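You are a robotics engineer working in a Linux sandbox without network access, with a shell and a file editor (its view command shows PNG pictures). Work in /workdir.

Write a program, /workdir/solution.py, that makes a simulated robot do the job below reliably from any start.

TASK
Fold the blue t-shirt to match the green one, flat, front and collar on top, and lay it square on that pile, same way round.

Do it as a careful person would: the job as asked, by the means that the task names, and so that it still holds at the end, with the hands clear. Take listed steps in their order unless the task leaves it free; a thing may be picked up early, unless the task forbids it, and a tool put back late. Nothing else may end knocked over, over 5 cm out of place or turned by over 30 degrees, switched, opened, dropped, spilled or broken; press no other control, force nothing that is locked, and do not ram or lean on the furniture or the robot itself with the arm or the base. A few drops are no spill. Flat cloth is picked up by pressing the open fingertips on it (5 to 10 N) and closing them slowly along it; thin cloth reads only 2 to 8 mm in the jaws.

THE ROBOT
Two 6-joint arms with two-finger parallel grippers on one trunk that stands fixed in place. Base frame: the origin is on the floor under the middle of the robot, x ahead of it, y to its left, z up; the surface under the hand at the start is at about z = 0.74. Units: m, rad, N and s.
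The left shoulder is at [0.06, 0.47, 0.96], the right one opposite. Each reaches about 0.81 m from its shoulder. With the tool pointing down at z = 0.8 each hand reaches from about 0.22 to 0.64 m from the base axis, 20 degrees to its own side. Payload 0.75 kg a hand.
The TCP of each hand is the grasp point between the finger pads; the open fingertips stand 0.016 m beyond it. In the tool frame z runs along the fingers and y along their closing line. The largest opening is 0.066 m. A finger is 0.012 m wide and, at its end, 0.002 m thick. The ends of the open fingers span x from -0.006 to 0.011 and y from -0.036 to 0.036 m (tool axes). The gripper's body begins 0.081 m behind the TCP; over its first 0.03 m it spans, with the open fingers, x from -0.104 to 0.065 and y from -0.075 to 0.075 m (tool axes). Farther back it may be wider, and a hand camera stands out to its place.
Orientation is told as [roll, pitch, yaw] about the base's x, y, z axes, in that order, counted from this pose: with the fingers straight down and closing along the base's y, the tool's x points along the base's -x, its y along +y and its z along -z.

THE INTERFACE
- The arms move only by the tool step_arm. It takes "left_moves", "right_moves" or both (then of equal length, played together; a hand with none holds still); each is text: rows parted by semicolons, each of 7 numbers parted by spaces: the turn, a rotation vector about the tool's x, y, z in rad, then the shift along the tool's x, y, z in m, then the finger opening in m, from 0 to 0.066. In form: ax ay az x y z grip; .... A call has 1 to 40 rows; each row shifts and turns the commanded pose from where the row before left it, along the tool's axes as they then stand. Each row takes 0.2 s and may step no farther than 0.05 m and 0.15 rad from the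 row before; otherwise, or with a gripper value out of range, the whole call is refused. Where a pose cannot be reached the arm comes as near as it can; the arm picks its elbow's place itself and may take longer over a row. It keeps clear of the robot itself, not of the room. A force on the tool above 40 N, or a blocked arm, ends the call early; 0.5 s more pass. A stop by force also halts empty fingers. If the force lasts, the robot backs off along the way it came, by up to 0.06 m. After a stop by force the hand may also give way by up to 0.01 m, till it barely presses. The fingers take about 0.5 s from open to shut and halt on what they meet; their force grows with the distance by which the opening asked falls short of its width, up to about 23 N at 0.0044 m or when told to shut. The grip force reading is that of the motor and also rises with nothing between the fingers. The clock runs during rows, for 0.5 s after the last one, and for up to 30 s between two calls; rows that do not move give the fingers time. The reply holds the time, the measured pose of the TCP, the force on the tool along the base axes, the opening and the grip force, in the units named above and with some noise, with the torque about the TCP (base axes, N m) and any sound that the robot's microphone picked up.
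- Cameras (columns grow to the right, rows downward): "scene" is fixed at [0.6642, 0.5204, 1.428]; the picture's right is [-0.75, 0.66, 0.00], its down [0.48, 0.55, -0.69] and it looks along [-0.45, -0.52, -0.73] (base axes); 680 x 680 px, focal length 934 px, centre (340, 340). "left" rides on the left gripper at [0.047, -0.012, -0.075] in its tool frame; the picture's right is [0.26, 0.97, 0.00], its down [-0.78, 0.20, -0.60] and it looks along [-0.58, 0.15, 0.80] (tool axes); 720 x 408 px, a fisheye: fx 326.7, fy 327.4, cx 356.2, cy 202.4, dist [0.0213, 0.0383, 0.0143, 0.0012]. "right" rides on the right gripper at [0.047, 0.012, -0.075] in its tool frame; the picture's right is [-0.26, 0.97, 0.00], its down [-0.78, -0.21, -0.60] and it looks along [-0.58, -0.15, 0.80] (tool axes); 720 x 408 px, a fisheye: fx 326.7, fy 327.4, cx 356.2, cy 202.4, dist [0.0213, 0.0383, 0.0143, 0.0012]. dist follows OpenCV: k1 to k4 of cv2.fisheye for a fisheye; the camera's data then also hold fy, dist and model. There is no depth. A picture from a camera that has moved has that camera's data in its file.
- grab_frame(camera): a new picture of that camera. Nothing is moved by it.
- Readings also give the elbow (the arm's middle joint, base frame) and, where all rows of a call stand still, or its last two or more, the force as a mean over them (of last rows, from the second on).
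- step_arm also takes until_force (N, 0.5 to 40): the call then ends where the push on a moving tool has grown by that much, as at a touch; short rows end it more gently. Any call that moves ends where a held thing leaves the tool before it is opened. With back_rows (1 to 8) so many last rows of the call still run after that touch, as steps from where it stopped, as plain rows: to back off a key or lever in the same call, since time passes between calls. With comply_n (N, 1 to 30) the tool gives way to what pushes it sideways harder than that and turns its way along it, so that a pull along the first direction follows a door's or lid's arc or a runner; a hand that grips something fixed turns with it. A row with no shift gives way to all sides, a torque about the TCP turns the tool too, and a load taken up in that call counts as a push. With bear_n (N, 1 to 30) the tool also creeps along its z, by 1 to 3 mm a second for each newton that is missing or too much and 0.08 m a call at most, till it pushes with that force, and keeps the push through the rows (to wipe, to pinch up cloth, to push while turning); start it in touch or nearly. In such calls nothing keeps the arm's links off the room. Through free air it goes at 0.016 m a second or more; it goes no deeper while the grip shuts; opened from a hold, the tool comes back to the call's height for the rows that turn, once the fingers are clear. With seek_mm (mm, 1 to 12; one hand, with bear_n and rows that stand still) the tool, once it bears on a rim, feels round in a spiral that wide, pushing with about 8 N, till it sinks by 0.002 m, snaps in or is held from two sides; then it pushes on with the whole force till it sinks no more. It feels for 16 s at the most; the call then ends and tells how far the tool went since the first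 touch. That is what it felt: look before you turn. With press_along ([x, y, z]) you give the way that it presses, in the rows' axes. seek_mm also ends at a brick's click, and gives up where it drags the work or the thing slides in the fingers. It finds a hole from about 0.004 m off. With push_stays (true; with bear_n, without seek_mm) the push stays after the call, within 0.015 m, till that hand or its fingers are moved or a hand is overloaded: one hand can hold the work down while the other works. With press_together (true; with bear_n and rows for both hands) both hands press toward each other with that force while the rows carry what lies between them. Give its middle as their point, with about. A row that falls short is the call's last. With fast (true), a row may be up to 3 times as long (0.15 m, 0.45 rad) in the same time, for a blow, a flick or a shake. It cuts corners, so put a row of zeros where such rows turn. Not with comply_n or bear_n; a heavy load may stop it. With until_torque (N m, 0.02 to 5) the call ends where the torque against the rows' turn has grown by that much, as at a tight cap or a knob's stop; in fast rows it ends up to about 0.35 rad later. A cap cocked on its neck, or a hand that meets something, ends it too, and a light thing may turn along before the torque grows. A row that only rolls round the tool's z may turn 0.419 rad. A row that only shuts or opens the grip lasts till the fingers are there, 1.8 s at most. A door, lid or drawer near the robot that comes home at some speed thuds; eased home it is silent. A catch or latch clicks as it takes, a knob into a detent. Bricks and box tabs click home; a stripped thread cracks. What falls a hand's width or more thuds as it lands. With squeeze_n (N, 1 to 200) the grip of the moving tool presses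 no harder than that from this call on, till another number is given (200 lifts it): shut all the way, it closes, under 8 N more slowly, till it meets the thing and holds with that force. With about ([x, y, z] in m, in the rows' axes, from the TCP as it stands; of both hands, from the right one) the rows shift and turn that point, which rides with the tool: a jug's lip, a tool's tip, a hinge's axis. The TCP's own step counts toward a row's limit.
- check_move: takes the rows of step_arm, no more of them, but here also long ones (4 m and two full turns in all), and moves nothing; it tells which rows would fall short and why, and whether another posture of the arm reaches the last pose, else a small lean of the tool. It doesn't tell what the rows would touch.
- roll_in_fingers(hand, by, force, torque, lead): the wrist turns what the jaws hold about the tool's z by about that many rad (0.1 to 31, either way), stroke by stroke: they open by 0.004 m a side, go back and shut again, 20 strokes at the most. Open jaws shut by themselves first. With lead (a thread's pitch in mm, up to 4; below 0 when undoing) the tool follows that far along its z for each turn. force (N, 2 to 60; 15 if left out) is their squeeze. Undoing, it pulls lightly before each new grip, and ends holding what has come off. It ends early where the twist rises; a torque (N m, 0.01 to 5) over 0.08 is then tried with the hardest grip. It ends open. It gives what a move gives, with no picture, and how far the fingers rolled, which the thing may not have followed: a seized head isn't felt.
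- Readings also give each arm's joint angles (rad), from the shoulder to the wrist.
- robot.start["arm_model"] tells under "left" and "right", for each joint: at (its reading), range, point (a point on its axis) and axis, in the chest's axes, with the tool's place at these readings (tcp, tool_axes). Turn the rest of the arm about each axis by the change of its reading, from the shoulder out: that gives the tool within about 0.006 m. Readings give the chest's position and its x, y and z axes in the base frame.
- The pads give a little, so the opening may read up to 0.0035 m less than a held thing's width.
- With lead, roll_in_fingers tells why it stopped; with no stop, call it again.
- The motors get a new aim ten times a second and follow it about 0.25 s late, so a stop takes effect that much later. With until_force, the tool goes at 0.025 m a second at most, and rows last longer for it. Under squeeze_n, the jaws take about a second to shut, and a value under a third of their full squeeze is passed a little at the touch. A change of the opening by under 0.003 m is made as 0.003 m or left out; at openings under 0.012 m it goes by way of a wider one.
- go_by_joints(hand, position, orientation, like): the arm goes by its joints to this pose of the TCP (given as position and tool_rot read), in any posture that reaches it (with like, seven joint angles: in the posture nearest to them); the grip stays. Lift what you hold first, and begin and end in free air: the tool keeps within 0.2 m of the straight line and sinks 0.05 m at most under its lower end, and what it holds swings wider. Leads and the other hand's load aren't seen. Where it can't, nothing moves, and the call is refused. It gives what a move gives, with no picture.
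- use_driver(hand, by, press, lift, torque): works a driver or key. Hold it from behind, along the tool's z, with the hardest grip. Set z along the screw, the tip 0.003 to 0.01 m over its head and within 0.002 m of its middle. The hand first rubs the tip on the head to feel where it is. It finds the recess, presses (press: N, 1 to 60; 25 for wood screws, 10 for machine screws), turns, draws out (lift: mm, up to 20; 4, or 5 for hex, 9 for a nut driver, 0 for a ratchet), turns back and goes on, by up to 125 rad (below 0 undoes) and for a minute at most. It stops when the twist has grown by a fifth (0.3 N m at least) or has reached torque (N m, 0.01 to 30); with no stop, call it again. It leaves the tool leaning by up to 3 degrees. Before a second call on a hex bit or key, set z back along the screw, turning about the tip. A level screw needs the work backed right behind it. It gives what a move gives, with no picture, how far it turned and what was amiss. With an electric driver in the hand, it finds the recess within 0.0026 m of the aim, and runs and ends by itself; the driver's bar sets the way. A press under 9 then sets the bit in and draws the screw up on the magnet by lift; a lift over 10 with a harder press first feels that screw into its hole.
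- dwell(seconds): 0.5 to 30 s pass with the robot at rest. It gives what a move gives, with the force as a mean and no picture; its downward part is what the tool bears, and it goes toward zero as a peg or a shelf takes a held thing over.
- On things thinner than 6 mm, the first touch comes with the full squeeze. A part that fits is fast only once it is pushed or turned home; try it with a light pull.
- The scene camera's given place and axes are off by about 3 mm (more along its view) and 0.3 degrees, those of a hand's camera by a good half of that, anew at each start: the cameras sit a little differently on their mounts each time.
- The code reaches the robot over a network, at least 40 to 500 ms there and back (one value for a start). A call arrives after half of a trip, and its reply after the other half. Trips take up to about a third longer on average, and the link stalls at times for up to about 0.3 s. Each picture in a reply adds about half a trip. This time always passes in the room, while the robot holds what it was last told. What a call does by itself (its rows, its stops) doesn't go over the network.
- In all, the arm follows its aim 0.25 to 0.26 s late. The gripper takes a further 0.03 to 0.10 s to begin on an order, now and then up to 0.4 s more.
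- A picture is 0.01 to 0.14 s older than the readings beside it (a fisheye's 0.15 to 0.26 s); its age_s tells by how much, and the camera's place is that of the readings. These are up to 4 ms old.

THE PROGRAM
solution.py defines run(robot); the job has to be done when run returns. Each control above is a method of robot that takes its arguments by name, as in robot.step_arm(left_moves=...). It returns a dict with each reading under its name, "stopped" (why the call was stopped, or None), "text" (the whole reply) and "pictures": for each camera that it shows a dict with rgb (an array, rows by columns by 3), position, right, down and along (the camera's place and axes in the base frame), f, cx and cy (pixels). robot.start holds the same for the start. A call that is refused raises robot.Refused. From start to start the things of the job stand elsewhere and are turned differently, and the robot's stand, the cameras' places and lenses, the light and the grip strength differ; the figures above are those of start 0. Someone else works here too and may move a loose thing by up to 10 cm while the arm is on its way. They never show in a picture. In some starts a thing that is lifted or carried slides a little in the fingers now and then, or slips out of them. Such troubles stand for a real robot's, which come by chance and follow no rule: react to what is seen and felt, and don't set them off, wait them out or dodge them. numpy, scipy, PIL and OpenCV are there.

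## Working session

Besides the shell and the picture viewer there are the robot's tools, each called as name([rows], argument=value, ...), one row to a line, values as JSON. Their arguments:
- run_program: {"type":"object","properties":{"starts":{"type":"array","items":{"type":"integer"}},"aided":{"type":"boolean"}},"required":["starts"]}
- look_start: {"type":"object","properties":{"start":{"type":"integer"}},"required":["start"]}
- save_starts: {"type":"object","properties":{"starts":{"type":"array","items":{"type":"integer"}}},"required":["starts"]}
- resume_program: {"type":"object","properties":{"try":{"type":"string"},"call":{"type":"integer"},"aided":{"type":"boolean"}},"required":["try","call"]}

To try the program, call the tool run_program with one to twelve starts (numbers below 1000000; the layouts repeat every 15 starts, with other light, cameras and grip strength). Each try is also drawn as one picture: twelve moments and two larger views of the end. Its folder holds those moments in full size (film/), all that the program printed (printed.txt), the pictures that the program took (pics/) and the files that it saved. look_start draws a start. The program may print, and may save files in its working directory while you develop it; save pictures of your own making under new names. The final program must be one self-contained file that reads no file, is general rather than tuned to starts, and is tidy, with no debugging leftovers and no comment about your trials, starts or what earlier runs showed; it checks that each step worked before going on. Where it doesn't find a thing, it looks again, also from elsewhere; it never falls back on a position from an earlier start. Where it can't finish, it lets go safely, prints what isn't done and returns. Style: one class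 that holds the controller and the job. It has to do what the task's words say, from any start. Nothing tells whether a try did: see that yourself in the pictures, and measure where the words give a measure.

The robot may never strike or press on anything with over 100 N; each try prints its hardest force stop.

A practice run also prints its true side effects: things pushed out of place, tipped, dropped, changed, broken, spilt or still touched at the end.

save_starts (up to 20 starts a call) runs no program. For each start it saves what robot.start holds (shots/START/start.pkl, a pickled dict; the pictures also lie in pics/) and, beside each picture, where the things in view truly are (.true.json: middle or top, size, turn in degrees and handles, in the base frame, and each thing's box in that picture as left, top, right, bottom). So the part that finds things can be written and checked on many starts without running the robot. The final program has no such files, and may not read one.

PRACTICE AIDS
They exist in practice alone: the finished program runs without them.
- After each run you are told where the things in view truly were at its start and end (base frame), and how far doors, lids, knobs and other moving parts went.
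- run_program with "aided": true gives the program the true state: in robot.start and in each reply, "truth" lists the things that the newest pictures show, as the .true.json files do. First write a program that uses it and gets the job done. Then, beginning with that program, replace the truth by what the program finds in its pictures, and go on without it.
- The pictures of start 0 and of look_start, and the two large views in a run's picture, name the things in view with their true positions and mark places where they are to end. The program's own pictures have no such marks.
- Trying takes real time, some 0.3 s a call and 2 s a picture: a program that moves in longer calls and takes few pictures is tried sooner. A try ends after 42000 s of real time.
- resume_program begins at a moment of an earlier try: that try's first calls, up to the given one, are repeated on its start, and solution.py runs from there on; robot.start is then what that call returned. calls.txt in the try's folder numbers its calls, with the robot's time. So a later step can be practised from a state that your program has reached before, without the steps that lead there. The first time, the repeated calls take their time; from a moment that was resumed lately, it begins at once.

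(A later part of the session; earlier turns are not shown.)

```bash
cd /workdir/dev; sed -n 700,1100p main.py
```

```text
            start = self.aim[hand]
            yaw = start[3] + goal[2] - shirt[2]
            over_pile = cuff and side < 0
            height, slack = (0.07, 0.02) if over_pile else (0.035, 0.007) if cuff else (0.022, 0.006)
            end = within_reach(hand, tilted(place(goal, (u, side * (v - slack))), TABLE + height, yaw, grip=0.0))
            for key, part in zip(drag, (0.12, 0.3, 0.5, 0.75, 1.0)):
                key[hand] = start + (end - start) * np.array([part, part, 0, part ** 2, part ** 2, part ** 2, 1])
                key[hand][2] = TABLE + height * min(1, 0.5 + part) + (SAG if cuff or side < 0 else SAG / 3)
            flap = v - hem - slant * u
            last = goal[2] - (0 if cuff else side * rad(WRIST_TURN))
            lean = leaning(0 if cuff else WRIST_TURN, last + side * np.pi / 2)
            peak = flap * (0.82 if cuff else 0.9)
            for key, (part, rise, sag) in zip(arc, ARC):
                xy = place(goal, (u + 2 * flap * slant * part, side * (v - 2 * flap * part)))
                z = TABLE + max(height * (part < 0.5), peak * rise, 0.028) + SAG * sag
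                key[hand] = pose(xy, z, yaw + (last - yaw) * part, lean * part, 0.0)
        unfolded = np.r_[goal, shirt[3:]]
        folded = unfolded.copy()
        folded[CREASE[side]] = 0.0, hem, shoulder
        if self.move(*[(key, 0.025) for key in drag]) and self.move(*[(key, 0.03) for key in arc]):
            self.set_grip(SIDE, 0.03)
            inward = heading(goal[2] - side * np.pi / 2)
            wipes = {hand: (0.02, 0.025) if s == side else (0.04, 0.012) for hand, s in SIDE.items()}
            self.move(({hand: pose(self.aim[hand][:2] + along * inward, self.aim[hand][2] + up)
                        for hand, (along, up) in wipes.items()}, 0.02))
        else:
            self.move(({hand: np.r_[p[:2], TABLE + 0.03, p[3:]] for hand, p in drag[-1].items()}, 0.03))
            self.let_go()
        return self.find_blue(folded, unfolded)

    def fold_sides(self, shirt, width):
        """Fold both sides in to a width.

        The second crease makes up for half of the first one's error, but for a narrow shoulder: that
        would put the collar further off the middle.
        """
        first = -1 if shirt[1] > 0 else 1
        for side, y, angle, crease in ((first, 0.005, 6, FIRST_CREASE), (-first, 0.025, 0, SECOND_CREASE)):
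            crease = width / 2 + np.array(crease)
            if side != first:
                missing = width / 2 + np.array(CREASE_WANTED) - shirt[CREASE[first]][1:]
                crease += np.clip(missing, -0.012, (0.012, 0.0)) / 2
            for attempt in range(5):
                grasps = self.side_grasps(side, shirt)
                if grasps is None:
                    shirt = self.find_blue(self.bring_in_reach(side, shirt))
                elif self.pinch(shirt, {hand: grasp for hand, (grasp, _) in grasps.items()}, TABLE + 0.003, 0.011,
                                seen_again=attempt > 1):
                    goal = np.array([SIDES_AT_X, side * max(y, side * shirt[1] + 0.022), side * rad(angle)])
                    shirt = self.fold_side(side, shirt, grasps, goal, *crease)
                else:
                    shirt = self.find_blue(shirt)
                if not np.isnan(shirt[CREASE[side]]).any():
                    break
            else:
                raise RuntimeError("a side of the shirt could not be folded in")
        return shirt

    # Folding the hem up and turning the packet

    def pinch_end(self, shape, how):
        """Pinch a folded shape at the end away from the collar. Gives the shape and the places held in its box."""
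        for attempt in range(3):
            angle, grasps = box(shape)[0][2], {}
            ahead = int(np.sign(np.cos(angle)))
            for (hand, s), corner in zip(SIDE.items(), fold_end(shape)[::ahead]):
                out = -heading(angle - s * rad(how.splay))
                xy = corner + turned((how.bite, -s * ahead * how.inset), angle) + (how.bite / 2 + 0.007) * out
                p = facing(hand, xy, TABLE, bearing(ahead * heading(angle)), how.tilt, 0.0, how.splay, how.bite + 0.014)
                grasps[hand] = p, corner, out
            if self.pinch(shape, grasps, TABLE + how.rim, 0.003, how.over, 0.04, how.thickness, attempt > 0):
                return shape, {hand: local(box(shape)[0], p[:2]) for hand, (p, _, _) in grasps.items()}
            shape = self.find_blue(shape)
        raise RuntimeError("the end of the folded shirt could not be pinched")

    def between_hands(self):
        """The point midway between the hands, and how far from it each keeps the cloth taut."""
        left, right = self.aim["left"][:2], self.aim["right"][:2]
        return (left + right) / 2, np.linalg.norm(left - right) / 2 + 0.003

    def fold_hem(self, strip, length):
        """Lift the hem, which draws the collar nearer, and lay it down so that the packet gets this length."""
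        end = 2 * (LENGTH - np.clip(length, 0.221, 0.25)) - 0.222
        way = [(0.0, 0.04, 0), (-0.015, 0.10, 0), (-0.045, 0.175, 0), (end - 0.252, 0.168, 0), (end - 0.18, 0.168, 0.3),
               (end - 0.099, 0.129, 0.6), (end - 0.036, 0.076, 0.9), (end, 0.04, 1)]
        for _ in range(3):
            strip, _ = self.pinch_end(strip, HEM_PINCH)
            angle = box(strip)[0][2]
            middle, half = self.between_hands()
            keys = [({hand: facing(hand, middle + turned((u + 0.002 * s, half * s), angle), TABLE + z, angle,
                                   HEM_PINCH.tilt, splay=HEM_PINCH.splay * (1 - part))
                      for hand, s in SIDE.items()}, 0.025 if u < 0 else 0.035) for u, z, part in way]
            if self.move(*keys[:3], rest=1) and self.move(*keys[3:]):
                self.set_grip(SIDE, 0.03)
                self.move(({hand: pose(self.aim[hand][:2] + turned((0.02, 0.02 * s), angle), self.aim[hand][2] + 0.04)
                            for hand, s in SIDE.items()}, 0.02))
            else:
                self.put_down(keys[:2])
                self.let_go()
            cuts = [(FOLDED[0], strip[CREASE[side]][1:].mean(), strip[CREASE[side]][2]) for side in (1, -1)]
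            packet = np.r_[strip[:2] - 0.12 * heading(angle), strip[2], np.ravel(cuts)]
            strip = self.find_blue(packet, strip)
            if is_packet(strip):
                return strip
        raise RuntimeError("the hem could not be folded up")

    def turn_packet(self, packet, goal):
        """Turn the packet clockwise on the table, in strokes, until it lies at a goal frame."""
        for _ in range(5):
            frame = box(packet)[0]
            shift, turn = goal[:2] - frame[:2], wrap(goal[2] - frame[2] + rad(120)) - rad(120)
            if abs(turn) < rad(13) and np.abs(shift).max() < 0.022:
                return packet
            strokes = np.ceil(abs(turn) / rad(110))
            shift, turn = shift / strokes, turn / strokes
            if strokes > 1:
                shift[0] = max(shift[0], 0.41 - frame[0])
            line = rad(85) - 1.08 * turn / 2
            poses = {hand: pose(frame[:2] + 0.066 * s * heading(line), TABLE, line - np.pi / 2, leaning(-21 * s, line))
                     for hand, s in SIDE.items()}
            self.slide(poses, frame[:2], shift, 1.08 * turn, 0.002)
            packet = self.find_blue(carried(packet, frame, frame + np.r_[shift, turn]), packet, give=0.0)
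        raise RuntimeError("the folded shirt could not be turned round")

    # Moving the pile

    @staticmethod
    def overreach(frames, size):
        """By how much a pile lies beyond where both hands can lay a shirt on it."""
        far = np.linalg.norm(place(frames, (size[0] / 2 + 0.025, 0.065)) - SHOULDER["left"][:2], axis=-1)
        return np.maximum(far - 0.725, (0.365 - frames[..., 0]) / 3)

    @staticmethod
    def pushed(frames, pushes, part=1.0):
        """Where the pile lies after a part of a push, which is [face, length, turn, slant] along an arc."""
        face, length, turn, slant = np.moveaxis(pushes, -1, 0)
        course = frames[..., 2] + face + slant + part * turn / 2
        shift = (part * length * np.sinc(part * turn / (2 * np.pi)))[..., None] * heading(course)
        return frames + np.concatenate([shift, (part * turn + 0 * course)[..., None]], -1)

    @staticmethod
    def pusher(frames, size, pushes, gap, tilt):
        """The right hand's pose for a push: so far off the face's middle that the pile turns as wanted."""
        face, length, turn, slant = np.moveaxis(pushes, -1, 0)
        depth = np.abs(heading(face)) @ size / 2
        yaw = wrap(frames[..., 2] + face)[..., None]
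        offset = -(0.0064 * turn / length + depth * np.sin(slant)) / np.cos(slant)
        xy = frames[..., :2] + turned(np.stack([-depth - gap, offset], -1), yaw[..., 0])
        return np.concatenate([xy, TABLE + 0.008 + 0 * yaw, yaw, leaning(tilt, yaw[..., 0]), OPEN + 0 * yaw], -1)

    def effort(self, frames, size, pushes):
        """A cost for pushes that grows with their length and bend, and steeply where the hand cannot follow."""
        cost = 0.02 + pushes[..., 1:] ** [1, 2, 2] @ [0.05, 0.01, 0.1]
        for at, gap in ((frames, 0.04), (self.pushed(frames, pushes), 0.0)):
            poses = [self.pusher(at, size, pushes, gap, tilt) for tilt in (0, 35)]
            cramped = 0.275 + 0.06 * np.maximum(np.cos(poses[0][..., 3]), 0) - poses[0][..., 0]
            cost = cost + 3 * np.maximum(np.maximum(np.minimum(*(strain("right", p) for p in poses)), cramped), 0)
        return cost

    def plan_push(self, frame, size, cost):
        """The first of the one or two pushes that leave the pile where it costs least, and that frame."""
        face, length, bend, slant = qmc.Halton(4, scramble=False).random(12000).T[[2, 0, 1, 3]]
        face, length = np.floor(3 * face - 1) * np.pi / 2, 0.015 + 0.3 * length
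        turn = (2 * bend - 1) * np.minimum(length * np.where(face == 0, 4.0, 6.5), 0.9)
        pushes = np.stack([face, length, turn, rad(13 * slant - 5)], -1)
        ends, efforts, few = self.pushed(frame, pushes), self.effort(frame, size, pushes), pushes[:400]
        later = self.pushed(ends[:400, None], few)
        costs = np.r_[efforts + cost(ends),
                      (efforts[:400, None] + self.effort(ends[:400, None], size, few) + cost(later)).ravel()]
        best = costs.argmin()
        return np.vstack([pushes, few.repeat(400, 0)])[best], np.vstack([ends, *later])[best]

    def plan_fetch(self, frame, size, limit):
        """The push toward where both hands reach the pile, short of a limit in y, and its left edge there."""
        def edge(frames):
            return np.maximum(*(place(frames, size / 2 * [u, 1])[..., 1] for u in (-1, 1)))

        def cost(ends):
            return (5 * np.maximum(self.overreach(ends, size) + 0.011, 0) + 5 * np.maximum(edge(ends) - limit, 0)
                    + 0.5 * np.maximum(ends[..., 0] - 0.44, 0) + 0.3 * edge(ends) + 0.15 * (ends[..., 2] - rad(9)) ** 2)

        push, end = self.plan_push(frame, size, cost)
        return push, edge(end)

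    def push_pile(self, frame, size, push):
        """Push the pile with the right hand's open fingers. Gives the frame to expect."""
        def key(part, gap, rise, step):
            tilts = np.arange(-4, 41, 2)
            options = np.array([self.pusher(self.pushed(frame, push, part), size, push, gap, tilt) for tilt in tilts])
            options[:, 2] += rise
            costs = np.maximum(strain("right", options), 0) + 0.0005 * np.abs(tilts - (20 if push[0] else 0))
            return {"right": options[costs.argmin()]}, step

        if self.move(self.lifted(0.92), ({"left": self.parked("left")}, FREE),
                     key(0, 0.04, 0.15, FREE), key(0, 0.04, 0.04, 0.04), key(0, 0.04, -0.003, 0.02)):
            self.move(*[key(part, 0.005, 0.0, 0.02) for part in np.linspace(0, 1, int(push[1] / 0.018) + 2)])
        self.move(key(1, 0.03, 0.004, 0.02), key(1, 0.04, 0.15, 0.04))
        return self.pushed(frame, push)

    def fetch_pile(self, pile, limit):
        """Push the pile until both hands reach it. Gives its shape."""
        for _ in range(4):
            frame, size = box(pile)
            if self.overreach(frame, size) < 0:
                break
            expected = self.push_pile(frame, size, self.plan_fetch(frame, size, limit)[0])
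            pile = self.find_pile(carried(pile, frame, expected))
        return pile

    def return_pile(self, pile, home, top, colour):
        """Push the pile back to where it lay, following it by the shirt on top."""
        def distance(ends):
            return np.linalg.norm((ends - home) * [1, 1, 0.07], axis=-1)

        frame, size = box(pile)
        for _ in range(4):
            if distance(frame) < 0.028:
                break
            before, expected = box(top)[0], self.push_pile(frame, size, self.plan_push(frame, size, distance)[0])
            top = self.find_pile(carried(top, frame, expected), colour, give=0.0)
            frame = carried(frame, before, box(top)[0])
        if distance(frame) > 0.042:
            raise RuntimeError("the pile is not back in its place")

    # Laying the packet on the pile

    @staticmethod
    def holding(frame, spots, u, z, pitch, hanging=0.0, wider=0.0):
        """The poses of both hands at the packet's fold, at these spots of a frame, moved along it by u.

        While the packet hangs, the hands tilt further toward each other, which keeps its sides from flaring.
        """
        return {hand: facing(hand, place(frame, spots[hand] + (u, s * wider)), z, wrap(frame[2]),
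                             FOLD_PINCH.tilt + hanging * HANG_TILT, pitch, hanging * HANG_SPLAY)
                for hand, s in SIDE.items()}

    def lift_packet(self, packet, height):
        """Lift the packet by its fold till it hangs. Gives its shape and the spots held, once it is turned over."""
        for _ in range(3):
            packet, held = self.pinch_end(packet, FOLD_PINCH)
            angle, middle = box(packet)[0][2], sum(held.values()) / 2
            between, half = self.between_hands()
            across = half * unit(held["left"] - held["right"])
            spots = {hand: (middle + s * across) * [1, -1] for hand, s in SIDE.items()}
            over = np.r_[between + turned(middle, angle), angle + np.pi]
            way = (0.0, 0.79, 0.2, 0.0), (-0.01, 0.87, 0.5, 0.3), (-0.027, 0.94, 0.8, 0.7), (-0.04, height, 1.0, 1.0)
            keys = [(self.holding(over, spots, u, z, HANG_PITCH * part, hanging), 0.03) for u, z, part, hanging in way]
            if self.move(*keys) and all(map(self.holds, SIDE)):
                return packet, spots
            self.put_down([(self.holding(over, spots, 0.0, TABLE + 0.025, 0.0), 0.02)] + keys)
            self.let_go()
            packet = self.find_blue(packet)
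        raise RuntimeError("the folded shirt keeps slipping out of the fingers")

    def laying(self, aim, spots, hang, far):
        """The keys that take the packet from where it hangs, beyond a frame on the pile, to lying in that frame."""
        keys = [(self.holding(aim, spots, far, PILE_TOP + hang + 0.03, HANG_PITCH, 1.0), 0.025)]
        for part, hanging in ((0.04, 1), (0.2, 1), (0.4, 0.9), (0.6, 0.65), (0.78, 0.35), (0.92, 0.1), (1.0, 0)):
            height = (1 - part + np.sqrt(1 - part ** 2) * (1 - 0.3 * part ** 2)) / 2
            z = PILE_TOP + 0.022 + hang * height - 0.035 * (1 - part)
            keys.append((self.holding(aim, spots, far * (1 - part), z, HANG_PITCH - 13 * part, hanging), 0.022))
        return keys

    def lay_on_pile(self, packet, pile):
        """Lay the packet on the pile, front up, and lift and lay it anew while it comes askew. Gives its shape."""
        frame, size = box(pile)
        aim = np.r_[place(frame, LAY_OFFSET[:2]), frame[2] + LAY_OFFSET[2]]
        length = box(packet)[1][0]
        hang, far = length - 0.006, (size[0] + length) / 2 + 0.019
        packet, spots = self.lift_packet(packet, PILE_TOP + hang + 0.03)
        for attempt in range(3):
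            keys = self.laying(aim, spots, hang, far)
            if not (self.move(keys[0], rest=2) and self.move(*keys[1:4])):
                self.move(({hand: pose(z=PILE_TOP + 0.06) for hand in SIDE}, 0.03))
                self.let_go()
                raise RuntimeError("the folded shirt slipped out of the fingers on its way")
            held = self.move(*keys[4:], rest=1)
            miss = self.sideways_miss(frame) if held and attempt < 2 else 0.0
            if abs(miss) < ASKEW or not self.move(*keys[-2::-1]):
                break
            pivot = np.r_[place(aim, (-0.15, 0.0)), aim[2]]
            aim = carried(aim, pivot, pivot - (0.0, 0.0, miss / 0.25))
        self.put_down(keys[::-1])
        self.set_grip(SIDE, 0.05)
        self.move((self.holding(aim, spots, -0.025, PILE_TOP + 0.05, HANG_PITCH - 13, wider=0.012), 0.015),
                  (self.holding(aim, spots, -0.025, 0.92, 0.0, wider=0.04), 0.04))
        return self.find_pile(carried(packet, box(packet)[0], frame), BLUE)

    @staticmethod
    def lies_square(top, pile):
        """Whether a shape has the pile's size and turn and lies on its edges."""
        (frame, size), (upper, upper_size) = box(pile), box(top)
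        larger = np.abs(upper_size - size)
        edges = np.abs(local(frame, upper[:2])) + larger / 2
        return max(*larger, *edges) < TOLERANCE and abs(wrap(upper[2] - frame[2])) < rad(10)

    # The job

    def stack(self, packet, pile):
        """Fetch the pile, lay the packet on it and, whatever comes of that, push the pile back."""
        home = box(pile)[0]
        self.to_do.append("put the pile back")
        pile = self.fetch_pile(pile, outline(packet)[:, 1].min() - 0.03)
        top, colour = pile, GREEN
        try:
            if self.overreach(*box(pile)) > 0.01:
                raise RuntimeError("the pile could not be pushed within reach of both hands")
            top, colour = self.lay_on_pile(packet, pile), BLUE
            if not self.lies_square(top, pile):
                raise RuntimeError("the shirt lies on the pile, but not true to its edges")
            self.to_do.pop(0)
        finally:
            self.return_pile(pile, home, top, colour)
            self.to_do.pop()

    def do_job(self):
        shirt, pile = self.find_shirt_and_pile()
        frame, size = box(pile)
        strip = self.fold_sides(shirt, size[1])
        self.to_do.pop(0)
        packet = self.fold_hem(strip, size[0])
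        self.to_do.pop(0)
        beside = max(0.09, self.plan_fetch(frame, size, 0.02)[1] + 0.14)
        packet = self.turn_packet(packet, np.array([0.375, beside, np.pi]))
        self.stack(packet, self.find_pile(pile))

    def run(self):
        try:
            self.do_job()
        except (RuntimeError, self.robot.Refused) as trouble:
            print(f"Not done: {', '.join(self.to_do)} ({trouble}).")
            self.let_go()
        self.move(self.lifted(0.95), ({hand: self.parked(hand) for hand in SIDE}, FREE))


def run(robot):
    ShirtFolder(robot).run()
```

```bash
cd /workdir/dev; for f in mk.sh dry.sh keys.py variants.py wrap.py show.py sil.py hem2.py; do echo "#### $f"; cat $f; done; ls ../runs | tail -40; ls ../runs/023_start60
```

```text
#### mk.sh
#!/bin/bash
cd /workdir/dev; (cat main.py; echo; cat keys.py variants.py wrap.py) > ../solution.py
#### dry.sh
#!/bin/bash
# dry.sh "starts A" "starts B"
mkdir -p /tmp/f1 /tmp/f2; rm -f /tmp/f?/*
(cd /tmp/f1; timeout 570 python /workdir/dev/fake2.py $1 > out.txt 2>&1 & cd /tmp/f2; timeout 570 python /workdir/dev/fake2.py $2 > out.txt 2>&1; wait)
cat /tmp/f?/out.txt | cut -c1-200; grep -hE "Not done|Traceback|SHORT" /tmp/f?/log.txt
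#### keys.py
_K=[.3821,.2256,.2633,.3554,.3826,.1375,.1806,.1555,.245,.2651,.3841,.2657,.2262,.4006,.2509]
_S=[2.613, 2.456, 2.552, 1.65, 2.608, 1.48, 2.379, 2.223, 2.168, 2.183, 2.571, 2.436, 3.105, 2.682, 2.427, 2.71, 1.804, 1.781, 2.561, 1.305, 2.016, 1.728, 2.319, 2.451, 2.54, 2.205, 2.476, 3.124, 2.521, 1.738]
#### variants.py
VARIANTS={'all':dict(lean=1)}
#### wrap.py


# ---- development wrapper ----
import pickle as _pk, time as _tm, traceback as _tb
_LOG=open('log.txt','w'); _PICS=[]; _TAG=['start']; _T={}; _t0=_tm.time(); _F=[None]
np.set_printoptions(suppress=True,precision=3,linewidth=250)
def print(*a): _LOG.write(' '.join(str(x) for x in a)+'\n'); _LOG.flush()
def _deg(a): return np.round(np.degrees(a),1)
def _save():
    if _F[0] is not None and not _FAKE: _pk.dump(_PICS,open('log.pkl','wb'))
class _Spy:
    def __init__(s,r): s.r=r; s.start=r.start; s.Refused=r.Refused; s.n=0; s.last=r.start; s.note(r.start)
    def note(s,r):
        for o in r.get('truth') or []: _T[o['name'].split()[-2]]=o
    def step_arm(s,**k):
        s.n+=1; s.last=r=s.r.step_arm(**k)
        extra=[x for x in r['text'].split('\n') if 'stopped' in x or 'out of reach' in x]
        if extra: print('SHORT',_TAG[0],s.n,extra)
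        return r
    def grab_frame(s,camera,debug=''):
        s.n+=1; r=s.r.grab_frame(camera=camera); s.note(r); p=r['pictures'][camera]; f=_F[0]
        if not _FAKE:
            _PICS.append(dict(tag=_TAG[0]+debug,cam=camera,n=s.n,pic={k:v for k,v in p.items() if k!='rgb'},read={'truth':r.get('truth')},last={k:v for k,v in s.last.items() if k not in('pictures','arm_model','truth')},
                sent=dict(f.sent),err=dict(f.joint_errors),jpg=cv2.imencode('.jpg',p['rgb'],[cv2.IMWRITE_JPEG_QUALITY,85 if debug else 95,cv2.IMWRITE_JPEG_SAMPLING_FACTOR,cv2.IMWRITE_JPEG_SAMPLING_FACTOR_444])[1].tobytes()))
        return r
def _state(f,tag,hands=SIDE):
    for h in hands:
        p=f.true_pose(h); print(f"  {tag:10s} c={f.robot.n} t={f.reply['time_s']} w={_tm.time()-_t0:.0f} {h[0]} tip={p[:3].round(3).tolist()} rot={_deg(p[3:6]).round().astype(int).tolist()} err={np.round((p-f.aim[h])[:3]*1000).astype(int).tolist()} F={f.reply[h+'_ft_force']} o={f.reply[h+'_opening']}")
def _truth():
    b=_T.get('blue')
    if b: print('  truth',_TAG[0],b['own_corners'],'neck',b['neck'],'top',b['top_z'],'c',b['corners'])
def _shape(s):
    o=f'fr={s[:2].round(3).tolist()} {_deg(s[2])} cuts={np.round(s[3:]*1000).tolist()}'
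    if not np.isnan(s).any(): fr,sz=box(s); o+=f' box={fr[:2].round(3).tolist()} {_deg(wrap(fr[2]))} {sz.round(3).tolist()}'
    return o
class _Dev(ShirtFolder):
    def tag(s,t): _TAG[0]=t
    def survey(s,*a): s.tag('cal'); return super().survey(*a)
    def calibrate(s,*a):
        r=super().calibrate(*a)
        if r is None: print('CAL failed'); return r
        print('CAL',{h:_deg(e).tolist() for h,e in s.joint_errors.items()},_shape(r),'t',s.reply['time_s']); _truth(); return r
    def measure(s,views,colour,z,guess,sweep,*a):
        r,share=super().measure(views,colour,z,guess,sweep,*a); z=float(np.mean(z))
        if _PICS and _PICS[-1].get('fit',{}).get('share',-1)>=share: print('  other',round(share,2)); return r,share
        if _FAKE and share<0.6: return r,share
        if _PICS: _PICS[-1]['fit']=dict(n=len(views),colour=colour,z=z,guess=guess,sweep=sweep,shape=r,share=share)
        print('FIT',_TAG[0],'blue' if colour==BLUE else 'green',len(views),round(share,2),_shape(r),f't={s.reply["time_s"]} w={_tm.time()-_t0:.0f} c={s.robot.n}')
        if colour==BLUE: _truth()
        if z>0.76: print('  pile',{k:(_T[k]['centre'][:2],_T[k]['yaw']+90) for k in('green','red') if k in _T})
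        _save(); return r,share
    def corner_shift(s,hand,shape,corner,z):
        r=super().corner_shift(hand,shape,corner,z); print('  shift',_TAG[0],hand,None if r is None else np.round(r*1000))
        if _PICS: _PICS[-1]['corner']=dict(shape=shape,corner=corner,z=z,shift=r)
        return r
    def snap(s,t,cams=('scene','left','right')):
        if V.get('lean'): cams=cams if _TAG[0]=='T' and t=='down' else ('right',) if _TAG[0]=='T' and t in('held','shut') else cams[:1] if not t else ()
        for c in (cams if not V.get('stop') else cams[:1] if t in('held','down') else ()): s.robot.grab_frame(c,t)
        _truth()
    def set_grip(s,hands,opening):
        _state(s,_TAG[0]+('press' if opening==0 else 'down'),hands); s.snap('press' if opening==0 else 'down',tuple(hands) if opening==0 else ('scene','left','right')); super().set_grip(hands,opening)
        if opening==0: _state(s,_TAG[0]+'shut',hands); s.snap('shut',tuple(hands))
    def move(s,*k,**kw):
        r=super().move(*k,**kw)
        if all(s.aim[h][6]==0 and s.holds(h) for h in SIDE) and not _FAKE: _state(s,_TAG[0]+'held'); s.snap('held')
        return r
    def side_grasps(s,side,*a):
        if _TAG[0]!='pre' or not s.bringing: s.tag('L' if side>0 else 'R')
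        return super().side_grasps(side,*a)
    bringing=False
    def fold_side(s,side,*a): print('CREASE',side,np.round(a[3:],3)); print('GRASP',{h:(g[0][0][:2].round(3).tolist(),_deg(g[0][0][3:6]).tolist(),g[1].round(3).tolist()) for h,g in a[1].items()},'goal',a[2]); return super().fold_side(side,*a)
    def fold_sides(s,*a):
        if V.get('stop')=='look': raise RuntimeError('stop')
        return super().fold_sides(*a)
    def bring_in_reach(s,*a): s.tag('pre'); s.bringing=True; r=super().bring_in_reach(*a); s.bringing=False; print('BRING',(r-a[1])[:2]); return r
    def fold_hem(s,*a):
        s.tag('H')
        if V.get('stop')=='sides':
            s.corner_shift=lambda *b,f=s.corner_shift: f(*b) is None or (b[0]=='right' and s.halt()) or np.zeros(2)
        return super().fold_hem(*a)
    def halt(s): raise RuntimeError('stop')
    def turn_packet(s,*a): s.tag('W'); print('TURN goal',a[1]); return super().turn_packet(*a)
    def push_pile(s,frame,size,push): s.tag('P'); r=super().push_pile(frame,size,push); print('PUSH',frame[:2],_deg(frame[2]),'goal',r[:2],_deg(r[2]),'expect',r[:2],_deg(r[2])); print('  push',_deg(push[0]),push[1].round(3),_deg(push[2:])); return r
    def sideways_miss(s,fr): r=super().sideways_miss(fr); print('MISS',round(r*1000,1),fr); return r
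    def lay_on_pile(s,*a): s.tag('T'); return super().lay_on_pile(*a)
_VARS=VARIANTS; V={}
def run(robot):
    global _FAKE; _FAKE=type(robot).__name__=='Fake2'
    V.update(_VARS.get('all',{})); V.update(_VARS.get(robot.start['left_position'][1],{})); V.update(_VARS.get(round(float(sum(robot.start['pictures']['scene']['position'])),3),{})); print(V); globals().update({k:v for k,v in V.items() if k.isupper()})
    f=_F[0]=_Dev(_Spy(robot))
    if _FAKE: robot.attach(f)
    try: f.run(); f.tag('end'); f.snap('',('scene',)); print('END',f.reply['time_s'],_T)
    except Exception: print(_tb.format_exc())
    finally: _save()
#### show.py
import sys,numpy as np,cv2
from sheet import *
import main as M
from scipy.spatial.transform import Rotation as Rot
def cam(e,err=None):
    p=e['pic']; C=np.array(p['position'],float); R=camR(p); h=e['cam']
    if h=='scene': return R,C
    f=M.ShirtFolder.__new__(M.ShirtFolder); f.reply=e['last']; read=f.read_pose(h,e['sent'][h]); tw=(err or e['err'])[h]@M.joint_twists(h,read); T=Rot.from_rotvec(tw[:3]).as_matrix()
    return T@R, read[:3]+tw[3:]+T@(C-read[:3])
def poly(im,e,P,z,col,R,C):
    Q=np.vstack([np.linspace(a,b,8) for a,b in zip(P,np.roll(P,-1,0))]); uv=project(e['pic'],np.c_[Q,np.full(len(Q),z)],R,C)
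    cv2.polylines(im,[np.round(uv*4).astype(np.int32)],True,col,1,cv2.LINE_AA,2)
def label(im,t): cv2.putText(im,t,(5,15),0,0.5,(255,0,0),1); return im
def name(run): return run.split('start')[1]
def fits(run,tags=None,scale=1,colour=None):
    L=load(run); out=[]
    for i,e in enumerate(L):
        if 'fit' in e and (not tags or e['tag'] in tags) and (colour is None or e['fit']['colour']==colour):
            f=e['fit']
            for v in L[i-min(f['n'],2)+1:i+1]:
                im=bright(v['pic']['rgb']); R,C=cam(v)
                if f['shape'] is not None: poly(im,v,M.outline(f['shape']),f['z'],(255,255,0),R,C)
                else: poly(im,v,M.outline(f['guess']),f['z'],(255,0,0),R,C)
                out.append(label(cv2.resize(im,None,fx=scale,fy=scale,interpolation=cv2.INTER_AREA),f"{name(run)} {v['tag']} {v['cam'][0]} {v['n']}"))
    return out
def top(e,c,z,half=0.17,res=0.001):
    R,C=cam(e); return bright(ortho(e['pic'],z,(c[0]-half,c[0]+half),(c[1]-half,c[1]+half),res,R,C))
def crop(e,c,z=0.78,half=110,scale=1.5):
    u,v=project(e['pic'],np.array([c[0],c[1],z])); im=cv2.copyMakeBorder(bright(e['pic']['rgb']),300,300,300,300,0); u=int(np.clip(u,-150,800))+300; v=int(np.clip(v,-150,800))+300
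    return cv2.resize(im[v-half:v+half,u-half:u+half],None,fx=scale,fy=scale,interpolation=cv2.INTER_CUBIC)
def merged(run,i,half=(0.27,0.27),res=0.0016,c=None,draw=True):
    L=load(run); e=L[i]; f=e['fit']; sh=f['shape'] if f['shape'] is not None else f['guess']; P=M.outline(sh); c=(P.min(0)+P.max(0))/2 if c is None else np.array(c)
    x=(c[0]-half[0],c[0]+half[0]); y=(c[1]-half[1],c[1]+half[1]); ims=[]
    for v in L[i-1:i+1]:
        R,C=cam(v); p=dict(v['pic']); p['rgb']=bright(p['rgb']); im=ortho(p,f['z'],x,y,res,R,C); ok=cv2.erode((im.max(-1)>95).astype(np.uint8),np.ones((5,5)))>0
        Y=np.arange(y[1],y[0],-res)[None,:]+0*ok; ims.append((im,ok*(1/(0.01+np.abs(Y-C[1])))))
    im=np.where((ims[0][1]>ims[1][1])[...,None],ims[0][0],ims[1][0]).copy()
    if draw:
        for q in P: cv2.circle(im,(int((y[1]-q[1])/res),int((x[1]-q[0])/res)),1,(255,255,0),-1)
    return label(im,f"{name(run)} {e['tag']} {e['n']}"+(' NONE' if f['shape'] is None else ''))
def fitidx(run,tags,colour=M.BLUE): return [i for i,e in enumerate(load(run)) if 'fit' in e and e['tag'] in tags and e['fit']['colour']==colour]
def single(run,i,k=0,half=(0.15,0.15),res=0.0011):
    L=load(run); e=L[i]; f=e['fit']; sh=f['shape'] if f['shape'] is not None else f['guess']; P=M.outline(sh); c=(P.min(0)+P.max(0))/2
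    x=(c[0]-half[0],c[0]+half[0]); y=(c[1]-half[1],c[1]+half[1]); v=L[i-k]; R,C=cam(v); p=dict(v['pic']); p['rgb']=bright(p['rgb']); im=ortho(p,f['z'],x,y,res,R,C)
    for q in P: cv2.circle(im,(int((y[1]-q[1])/res),int((x[1]-q[0])/res)),1,(255,255,0),-1)
    return label(im,f"{name(run)} {e['tag']} {v['cam'][0]} {e['n']}"+(' NONE' if f['shape'] is None else ''))
def corners(run,tags,scale=0.63,cams=('left','right')):
    out=[]
    for e in load(run):
        if 'corner' in e and e['tag'] in tags and e['cam'] in cams:
            k=e['corner']; im=bright(e['pic']['rgb']); R,C=cam(e); P=M.outline(k['shape']); poly(im,e,P,k['z'],(255,0,0),R,C)
            if k['shift'] is not None: poly(im,e,P+k['shift'],k['z'],(255,255,0),R,C)
            out.append(label(cv2.resize(im,None,fx=scale,fy=scale,interpolation=cv2.INTER_AREA),f"{name(run)} {e['tag']} {e['cam'][0]} {e['n']}"))
    return out
#### sil.py
import sys,re,ast,pickle
from show import *
from lg import runs
from score import end
def view(f,e):
    f.robot=type('R',(),{'grab_frame':staticmethod(lambda camera:{'pictures':{camera:e['pic']}})}); f.reply=e['last']; f.sent=e['sent']; f.joint_errors=e['err']
    v=f.look(e['cam']); v['pic']=e['pic']; return v
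def folder():
    f=M.ShirtFolder.__new__(M.ShirtFolder); f.rays={}; f.fingers={}; return f
def data(r):
    L=load(r); i=[j for j,e in enumerate(L) if e['tag']=='Tdown' and e['cam']!='scene'][-2:]
    pile=[e['fit']['shape'] for e in L[:i[0]] if 'fit' in e and e['fit']['colour']==M.GREEN][-1]
    top=[e for e in L[i[1]:] if 'fit' in e][0]
    return [L[j] for j in i],pile,top
if __name__=='__main__':
  ims=[]
  for n in sys.argv[1:]:
    for r in runs(n):
        if "Tdown" not in [e["tag"] for e in load(r)]: continue
        E,pile,top=data(r); fr,size=M.box(pile); f=folder(); row=[]
        U,W=np.meshgrid(np.arange(0.15,-0.15,-0.001),np.arange(0.15,-0.15,-0.001),indexing='ij'); P=M.place(fr,np.stack([U,W],-1))
        def ort(e,z):
            R,C=cam(e); uv=project(e['pic'],np.dstack([P,np.full_like(U,z)]),R,C).astype(np.float32); return cv2.remap(bright(e['pic']['rgb']),uv[...,0],uv[...,1],cv2.INTER_LINEAR)
        a=np.where((W>0)[...,None],ort(E[0],0.787),ort(E[1],0.787)).copy(); b=ort(top,0.790)
        for im in a,b: cv2.rectangle(im,(150-94,150-114),(150+94,150+114),(255,255,0),1)
        ims+=[label(a,r),b]
  tile(ims,6)
#### hem2.py
import re,ast,sys,numpy as np
from lg import runs
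import main as M
rows=[]; names=[]
def tr(l):
    m=re.match(r'  truth \w+ (\[\[.*?\]\]) neck (\[.*?\]) top (\S+) c (.*)',l); own,n,c=[np.array(ast.literal_eval(m[i])) for i in(1,2,4)]
    o=np.argsort(np.linalg.norm(c[:,:2]-n[:2],axis=1)); near=c[o[2:],:2]; far=c[o[:2],:2]
    return dict(own=own,n=n[:2],near=near[np.argsort(-near[:,1])],far=far[np.argsort(-far[:,1])])
for n in sys.argv[1:]:
  for r in runs(n):
    L=open(f'/workdir/runs/{r}/log.txt').read().split('\n')
    try:
        i=[j for j,l in enumerate(L) if l.startswith('  shift H')][0]; k=[j for j,l in enumerate(L) if l.startswith('FIT H')][0]
    except IndexError: continue
    s=tr([l for l in L[:i] if l.startswith('  truth')][-1]); p=tr(L[k+1]); fl=[l for l in L[:i] if l.startswith('FIT')][-1]; fa=float(re.search(r'box=\[.*?\] (\S+)',fl)[1]); fa0=float(re.search(r'fr=\[.*?\] (\S+)',fl)[1])
    T={}
    for l in L[i:k]:
        m=re.match(r'  (H\w+) .* ([lr]) tip=(\[.*?\]) .* o=(\S+)',l)
        if m: T.setdefault((m[1],m[2]),[]).append(np.r_[ast.literal_eval(m[3]),float(m[4])])
    if len(T.get(('Hheld','l'),[]))!=2: continue
    a=M.bearing(s['far'].mean(0)-s['near'].mean(0)); fr=np.r_[s['near'].mean(0),a]; loc=lambda q:M.local(fr,np.array(q)[...,:2])*1000; D=np.degrees
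    line=lambda q:D(M.wrap(M.bearing(q[0]-q[1])-np.pi/2-a))
    sh=[T[('Hshut',h)][-1] for h in 'lr']; up=[T[('Hheld',h)][0] for h in 'lr']; dn=[T[('Hheld',h)][1] for h in 'lr']
    row=[D(a),fa-D(a),line(s['near']),line(s['far']),line([x[:2] for x in sh]),line([x[:2] for x in dn]),(up[0][2]-up[1][2])*1000,(dn[0][2]-dn[1][2])*1000,(sh[0][3]-sh[1][3])*1000,loc(sh).mean(0)[1],loc(dn).mean(0)[1],line(p['near']),line(p['far']),loc(p['near']).mean(0)[1],loc(p['far']).mean(0)[1],loc(p['n'])[1]-loc(s['n'])[1],loc(p['own'][:2]).mean(0)[1]-loc(s['own'][:2]).mean(0)[1]]
    rows.append(row); names.append(r); print(r[:3],r[9:].rjust(2),' '.join(f'{x:6.1f}' for x in row))
R=np.array(rows); N='strip fiterr hemln collarln grip gripdn dzup dzdn dopen vgrip vdn | fold collar vfold vfar dneck dhem'.replace('| ','').split()
print('      ',' '.join(f'{x[:6]:>6}' for x in N)); print('mean  ',' '.join(f'{x:6.1f}' for x in R.mean(0))); print('sd    ',' '.join(f'{x:6.1f}' for x in R.std(0)))
C=np.corrcoef(R.T)
for j in range(11,17): print(f'{N[j]:6}',' '.join(f'{x:6.2f}' for x in C[j]))
np.save('/tmp/hem2.npy',R); np.save('/tmp/hem2n.npy',names)
020_start23
020_start26
020_start27
020_start29
021_start30
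021_start31
021_start32
021_start33
021_start34
021_start35
021_start37
021_start38
021_start39
021_start40
021_start43
021_start44
022_start45
022_start46
022_start47
022_start48
022_start49
022_start51
022_start52
022_start53
022_start54
022_start57
022_start58
022_start59
023_start60
023_start61
023_start62
023_start63
023_start64
023_start65
023_start66
023_start67
023_start68
023_start69
023_start70
023_start71
calls.txt
film
film.png
log.pkl
log.txt
pics
printed.txt
solution.py
```

```bash
cd /workdir/dev; for f in fake2.py score.py un.py wv.py; do echo "#### $f"; cat $f; done; cat ../runs/023_start65/printed.txt | head -80
```

```text
#### fake2.py
# kinematic stand-in with drawn pictures; the cloth does what the program expects of it, with noise
import sys,importlib,numpy as np,cv2,time
from fake import *
from geo import rays,camR
sys.path.insert(0,'/workdir')
import solution as S
class Fake2(Fake):
    def __init__(s,i):
        super().__init__(i); s.rng=np.random.default_rng(i); T={o['name'].split()[-2]:o for o in s.start['truth']}; s.start.pop('truth')
        c=np.array(T['blue']['own_corners'])[:,:2]; d=c[2]+c[1]-c[3]-c[0]
        s.blue=np.r_[(c[0]+c[1])/2,np.arctan2(d[1],d[0])-np.pi/2,[np.nan]*6]; s.bz=0.742
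        P=[(.499,-.256,7),(.572,-.359,-22),(.411,-.404,8),(.457,-.265,-22),(.378,-.325,-9),(.44,-.46,31),(.468,-.355,14),(.467,-.42,-12),(.40,-.335,2),(.441,-.314,3),(.421,-.257,1),(.454,-.301,-19),(.514,-.313,-2),(.394,-.259,6),(.456,-.423,-15)][i%15]
        g=np.r_[0,0,0,S.FOLDED,S.FOLDED]; s.green=S.carried(g,S.box(g)[0],np.array([P[0],P[1],np.radians(P[2])]))
        s.dq={h:s.rng.normal(size=6)*np.radians([.9,.4,.4,2.5,1.3,3]) for h in s.p}; s.cam={}
        for c,p in s.start['pictures'].items():
            H,W=p['rgb'].shape[:2]; r=rays(p,np.stack(np.meshgrid(np.arange(W),np.arange(H)),-1)).astype(np.float32)
            if c=='scene': s.cam[c]=(r,None,None,None); continue
            m=cv2.morphologyEx((p['rgb'].max(-1)<0.3*np.percentile(p['rgb'],95)).astype(np.uint8),cv2.MORPH_CLOSE,np.ones((9,9)))>0; m[:95]=False
            s.cam[c]=(r,s.R[c].T@(p['position']-s.p[c]),s.R[c].T@camR(p),m)
    def rep(s): s.start['truth']=0; r=super().rep(); s.start.pop('truth'); r['text']=''; return r
    def grab_frame(s,camera):
        s.t+=0.15; r,c0,R0_,m=s.cam[camera]; p=dict(s.start['pictures'][camera]); C,R=p['position'],camR(p)
        if m is not None:
            h=camera; a=s.arm[h]; x0,Q0=a.fk(a.q)[:2]; x1,Q1=a.fk(a.q+s.dq[h])[:2]; Q=Q1@Q0.T@s.R[h]; x=s.p[h]+x1-x0
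            C,R=x+Q@c0,Q@R0_; Rr=s.R[h]@R0_; p.update(position=s.p[h]+s.R[h]@c0,right=Rr[:,0],down=Rr[:,1],along=Rr[:,2])
        d=r@R.T.astype(np.float32); im=np.empty(r.shape,np.uint8); im[:]=(200,190,170)
        for shape,z,col in sorted(((s.green,0.777,(84,115,72)),(s.blue,s.bz,(80,115,145))),key=lambda t:t[1]):
            k=(z-C[2])/np.minimum(d[...,2],-0.01); M=cv2.fillPoly(np.zeros((1200,1800),np.uint8),[np.round((S.outline(shape)[:,::-1]+[0.9,0])*16000).astype(np.int32)],1,shift=4)
            im[cv2.remap(M,((C[1]+d[...,1]*k+0.9)*1000).astype(np.float32),((C[0]+d[...,0]*k)*1000).astype(np.float32),cv2.INTER_NEAREST)>0]=col
        if m is not None: im[m]=(35,33,30)
        p['rgb']=im; s.pic=im; return {'pictures':{camera:p}}
    def noisy(s,sh,k=1):
        m=np.r_[S.outline(sh).mean(0),0]; return S.carried(sh,m,m+s.rng.normal(size=3)*[.006,.006,.04]*k)
    def attach(s,f):
        s.f=f; fb,fp,pp=f.find_blue,f.find_pile,f.push_pile
        def find_blue(g,*a,**k):
            if S._TAG[0]!='cal': s.blue=s.noisy(g); s.bz=0.752 if S.is_packet(g) else 0.745
            return fb(g,*a,**k)
        def push_pile(fr,size,goal):
            r=pp(fr,size,goal); r2=r+s.rng.normal(size=3)*[.006,.006,.04]; s.green=S.carried(s.green,fr,r2)
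            if s.bz>0.78: s.blue=S.carried(s.blue,fr,r2)
            return r
        def find_pile(g,colour=S.GREEN,*a,**k):
            if colour==S.BLUE and s.bz<0.78: s.blue=s.noisy(g); s.bz=0.792
            return fp(g,colour,*a,**k)
        f.find_blue,f.find_pile,f.push_pile=find_blue,find_pile,push_pile
if __name__=='__main__':
    for i in sys.argv[1:]:
        f=Fake2(int(i)); t=time.time(); S.print('=====',i,{h:np.degrees(d).round(1).tolist() for h,d in f.dq.items()},f.blue[:3],S.box(f.green)[0]); S._TAG[0]='start'; S.run(f); print(i,'time',round(f.t),'cpu',round(time.time()-t))
#### score.py
import re,ast,sys,numpy as np
from lg import runs
import main as M
P=[(.499,-.256,7),(.572,-.359,-22),(.411,-.404,8),(.457,-.265,-22),(.378,-.325,-9),(.44,-.46,31),(.468,-.355,14),(.467,-.42,-12),(.40,-.335,2),(.441,-.314,3),(.421,-.257,1),(.454,-.301,-19),(.514,-.313,-2),(.394,-.259,6),(.456,-.423,-15)]
def end(r):
    t=open(f'/workdir/runs/{r}/log.txt').read(); m=re.search(r'^END (\S+) (.*)',t,re.M)
    return t,(ast.literal_eval(m[2]) if m else None),(m[1] if m else '')
def line(r):
    t,T,tm=end(r); k=int(r.split('start')[1]); notes=re.findall(r'^(Not done.*|Traceback|SHORT \S+)',t,re.M)
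    if not T or 'blue' not in T or 'green' not in T: return f'{k:3d} '+str(notes)
    b,g=T['blue'],T['green']; fr=np.r_[g['centre'][:2],np.radians(g['yaw']+90)]; loc=lambda p:M.local(fr,np.array(p)[...,:2])*1000
    c=loc(b['corners']); far=c[np.argsort(c[:,0])[2:]]; near=c[np.argsort(c[:,0])[:2]]; far=far[np.argsort(-far[:,1])]; near=near[np.argsort(-near[:,1])]; n=loc(b['neck']); own=loc(b['own_corners'])
    L,R=max(far[0,1],near[0,1]),min(far[1,1],near[1,1]); un=near[:,0].min(); uf=max(n[0]+14,far[:,0].max(),own[:,0].max())
    ang=np.degrees(M.bearing(far.mean(0)-near.mean(0))); h=P[k%15]
    return (f'{k:3d} len {uf-un:4.0f} wid sh {far[0,1]-far[1,1]:4.0f} fold {near[0,1]-near[1,1]:4.0f} | edges far {uf-114.5:+4.0f} near {-un-114.5:+4.0f} L {L-94.5:+4.0f} R {-R-94.5:+4.0f} | neck v {n[1]-(L+R)/2:+3.0f} ang {ang:+4.1f} skew {near[0,0]-near[1,0]:+3.0f} hem u {own[0,0]-n[0]:+4.0f} {own[1,0]-n[0]:+4.0f} v {own[0,1]:+4.0f} {own[1,1]:+4.0f} top {(b["top_z"]-.782)*1000:3.0f} open {b["lies_open"]}'
      f' | pile {np.hypot(fr[0]-h[0],fr[1]-h[1])*1000:3.0f} {np.degrees(fr[2])-h[2]:+3.0f} t={tm} {notes or ""}')
if __name__=='__main__':
    for n in sys.argv[1:]:
        for r in runs(n): print(line(r))
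#### un.py
import sys,glob,json,numpy as np,cv2
from geo import *
from sheet import bright,tile
import main as M
from scipy.spatial.transform import Rotation as Rot
MOUNT={'left':(np.array([0.047,-0.012,-0.075]),np.array([[0.26,0.97,0],[-0.78,0.20,-0.60],[-0.58,0.15,0.80]]).T),'right':(np.array([0.047,0.012,-0.075]),np.array([[-0.26,0.97,0],[-0.78,-0.21,-0.60],[-0.58,-0.15,0.80]]).T)}
def pics(run):
    out=[]
    for j in sorted(glob.glob(f'/workdir/runs/{run}/pics/*.json')):
        b=j.split('/')[-1][:-5]
        if b.startswith('000') or b.endswith('true'): continue
        out.append((b.split('_')[1],j))
    return out
def pic(j):
    p=json.load(open(j)); p['rgb']=cv2.imread(j[:-4]+'png')[:,:,::-1].copy(); return p
class Replay(M.ShirtFolder):
    def __init__(s,run):
        s.list=pics(run); s.robot=s; s.rays={}; s.fingers={}; s.joint_errors={h:np.zeros(6) for h in M.SIDE}; s.reply={}; s.sent={h:M.pose(yaw=0.0,grip=M.OPEN) for h in M.SIDE}
        v=[s.view(i) for i in range(9)]; s.shirt=s.calibrate(v,s.search(v,M.BLUE,M.TABLE,np.r_[0,0,0,M.LIES_OPEN,M.LIES_OPEN],60))
    def grab_frame(s,camera): return {'pictures':{camera:s.p}}
    def view(s,i,close=False):
        c,j=s.list[i]; s.p=p=pic(j)
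        if c in MOUNT:
            R=Rot.from_matrix(camR(p)@MOUNT[c][1].T).as_matrix(); s.reply.update({c+'_position':np.array(p['position'])-R@MOUNT[c][0],c+'_tool_rot':Rot.from_matrix(R@M.POINTING_DOWN).as_euler('xyz'),c+'_opening':M.OPEN})
        v=s.look(c,close); v['pic']=p; v['R'],v['C']=v['axes'],v['place']
        if c in MOUNT:
            tw=s.joint_errors[c]@v['twists']; T=Rot.from_rotvec(tw[:3]).as_matrix(); v['R'],v['C']=T@v['axes'],v['tip']+tw[3:]+T@(v['place']-v['tip'])
        return v
def inframe(v,fr,z,half=0.16,res=0.001,what='rgb'):
    U,W=np.meshgrid(np.arange(half,-half,-res),np.arange(half,-half,-res),indexing='ij'); P=M.place(fr,np.stack([U,W],-1))
    uv=project(v['pic'],np.dstack([P,np.full_like(U,z)]),v['R'],v['C']).astype(np.float32)
    return cv2.remap(bright(v['pic']['rgb']) if what=='rgb' else v['labels'],uv[...,0],uv[...,1],cv2.INTER_LINEAR if what=='rgb' else cv2.INTER_NEAREST)
if __name__=='__main__':
    n=sys.argv[1]; ims=[]
    for l in open(f'ends/{n}.txt'):
        a=l.split(); k=a[0]; a=np.array(a[1:],float); f=Replay(f'{n}_start{k}'); fr=np.r_[a[4:6],np.radians(a[6]+90)]
        vs=[f.view(-2),f.view(-1)]; g=np.r_[0,0,0,M.FOLDED,M.FOLDED]; sh,share=f.measure(vs,M.BLUE,[0.790],M.carried(g,M.box(g)[0],fr),20)
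        # collar alone fixes the picture against the true neck
        pts=f.edge_points(vs[1:],M.BLUE,[0.783])[0]; nk=M.place(sh,(0.436,0)); pts=pts[np.linalg.norm(pts-nk,axis=1)<0.065]
        x=M.robust_fit(lambda x:M.distances(M.outline(sh),pts-0.02*x),2); off=nk+0.02*x-a[2:4]; fr2=M.shifted(fr,off)
        im=inframe(vs[1],fr2,0.792); m=inframe(vs[1],fr2,0.792,what='l'); blue=(m==M.BLUE).astype(np.uint8); blue=cv2.morphologyEx(blue,cv2.MORPH_OPEN,np.ones((3,3)))
        c=max(cv2.findContours(blue,cv2.RETR_EXTERNAL,cv2.CHAIN_APPROX_NONE)[0],key=cv2.contourArea); hull=cv2.fillPoly(blue*0,[c],1); uv=160-c[:,0,::-1]
        e=[uv[:,0].max()-114.5,-uv[:,0].min()-114.5,uv[:,1].max()-94.5,-uv[:,1].min()-94.5]; (cx,cy),(w,h),ang=cv2.minAreaRect(c); ang=(ang+45)%90-45
        rows=np.where(hull.any(1))[0]; rr=rows[25:-12]; Lp=np.array([160-np.where(hull[r])[0].min() for r in rr]); Rp=np.array([np.where(hull[r])[0].max()-160 for r in rr])
        tilt=np.polyfit(rr,(Lp-Rp)/2,1)[0]*(rr-rr.mean()); stick=max((Lp-tilt).max()-np.median(Lp-tilt),(Rp+tilt).max()-np.median(Rp+tilt))
        nv=M.local(fr,a[2:4])*1000; mid=M.local(fr,a[:2])*1000
        print(f'{k} size {e[0]+e[1]+229:.0f}x{e[2]+e[3]+189:.0f} (body {np.median(Lp+Rp):.0f}) edges far {e[0]:+.0f} near {e[1]:+.0f} L {e[2]:+.0f} R {e[3]:+.0f} | turn {-ang:+.1f} fill {hull.sum()/w/h:.2f} out {stick:.0f} | neck u {nv[0]:.0f} v {nv[1]:+.0f} off-middle {nv[1]-(e[2]-e[3])/2:+.0f} | mid {mid.round()} cam {np.round(off*1000)}')
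        cv2.rectangle(im,(160-94,160-114),(160+94,160+114),(0,200,0),1); cv2.putText(im,k,(5,15),0,0.5,(255,0,0),1); cv2.circle(im,(int(160-nv[1]),int(160-nv[0])),2,(255,0,0),-1); ims.append(cv2.resize(im,None,fx=1.2,fy=1.2,interpolation=cv2.INTER_CUBIC))
    tile(ims,4)
#### wv.py
import sys
from show import *
out=[]
for s in sys.argv[2:]:
    run=f'{sys.argv[1]}_start{s}'
    I=fitidx(run,('L','R','H','W')); L=load(run); h=[i for i in I if L[i]['tag']=='H'][-1]
    out+=[merged(run,[i for i in I if L[i]['tag'] in 'LR'][-1],half=(0.25,0.16),res=0.0015),merged(run,h,half=(0.16,0.16),res=0.001),merged(run,I[-1],half=(0.16,0.16),res=0.001)]
tile(out,6)
```

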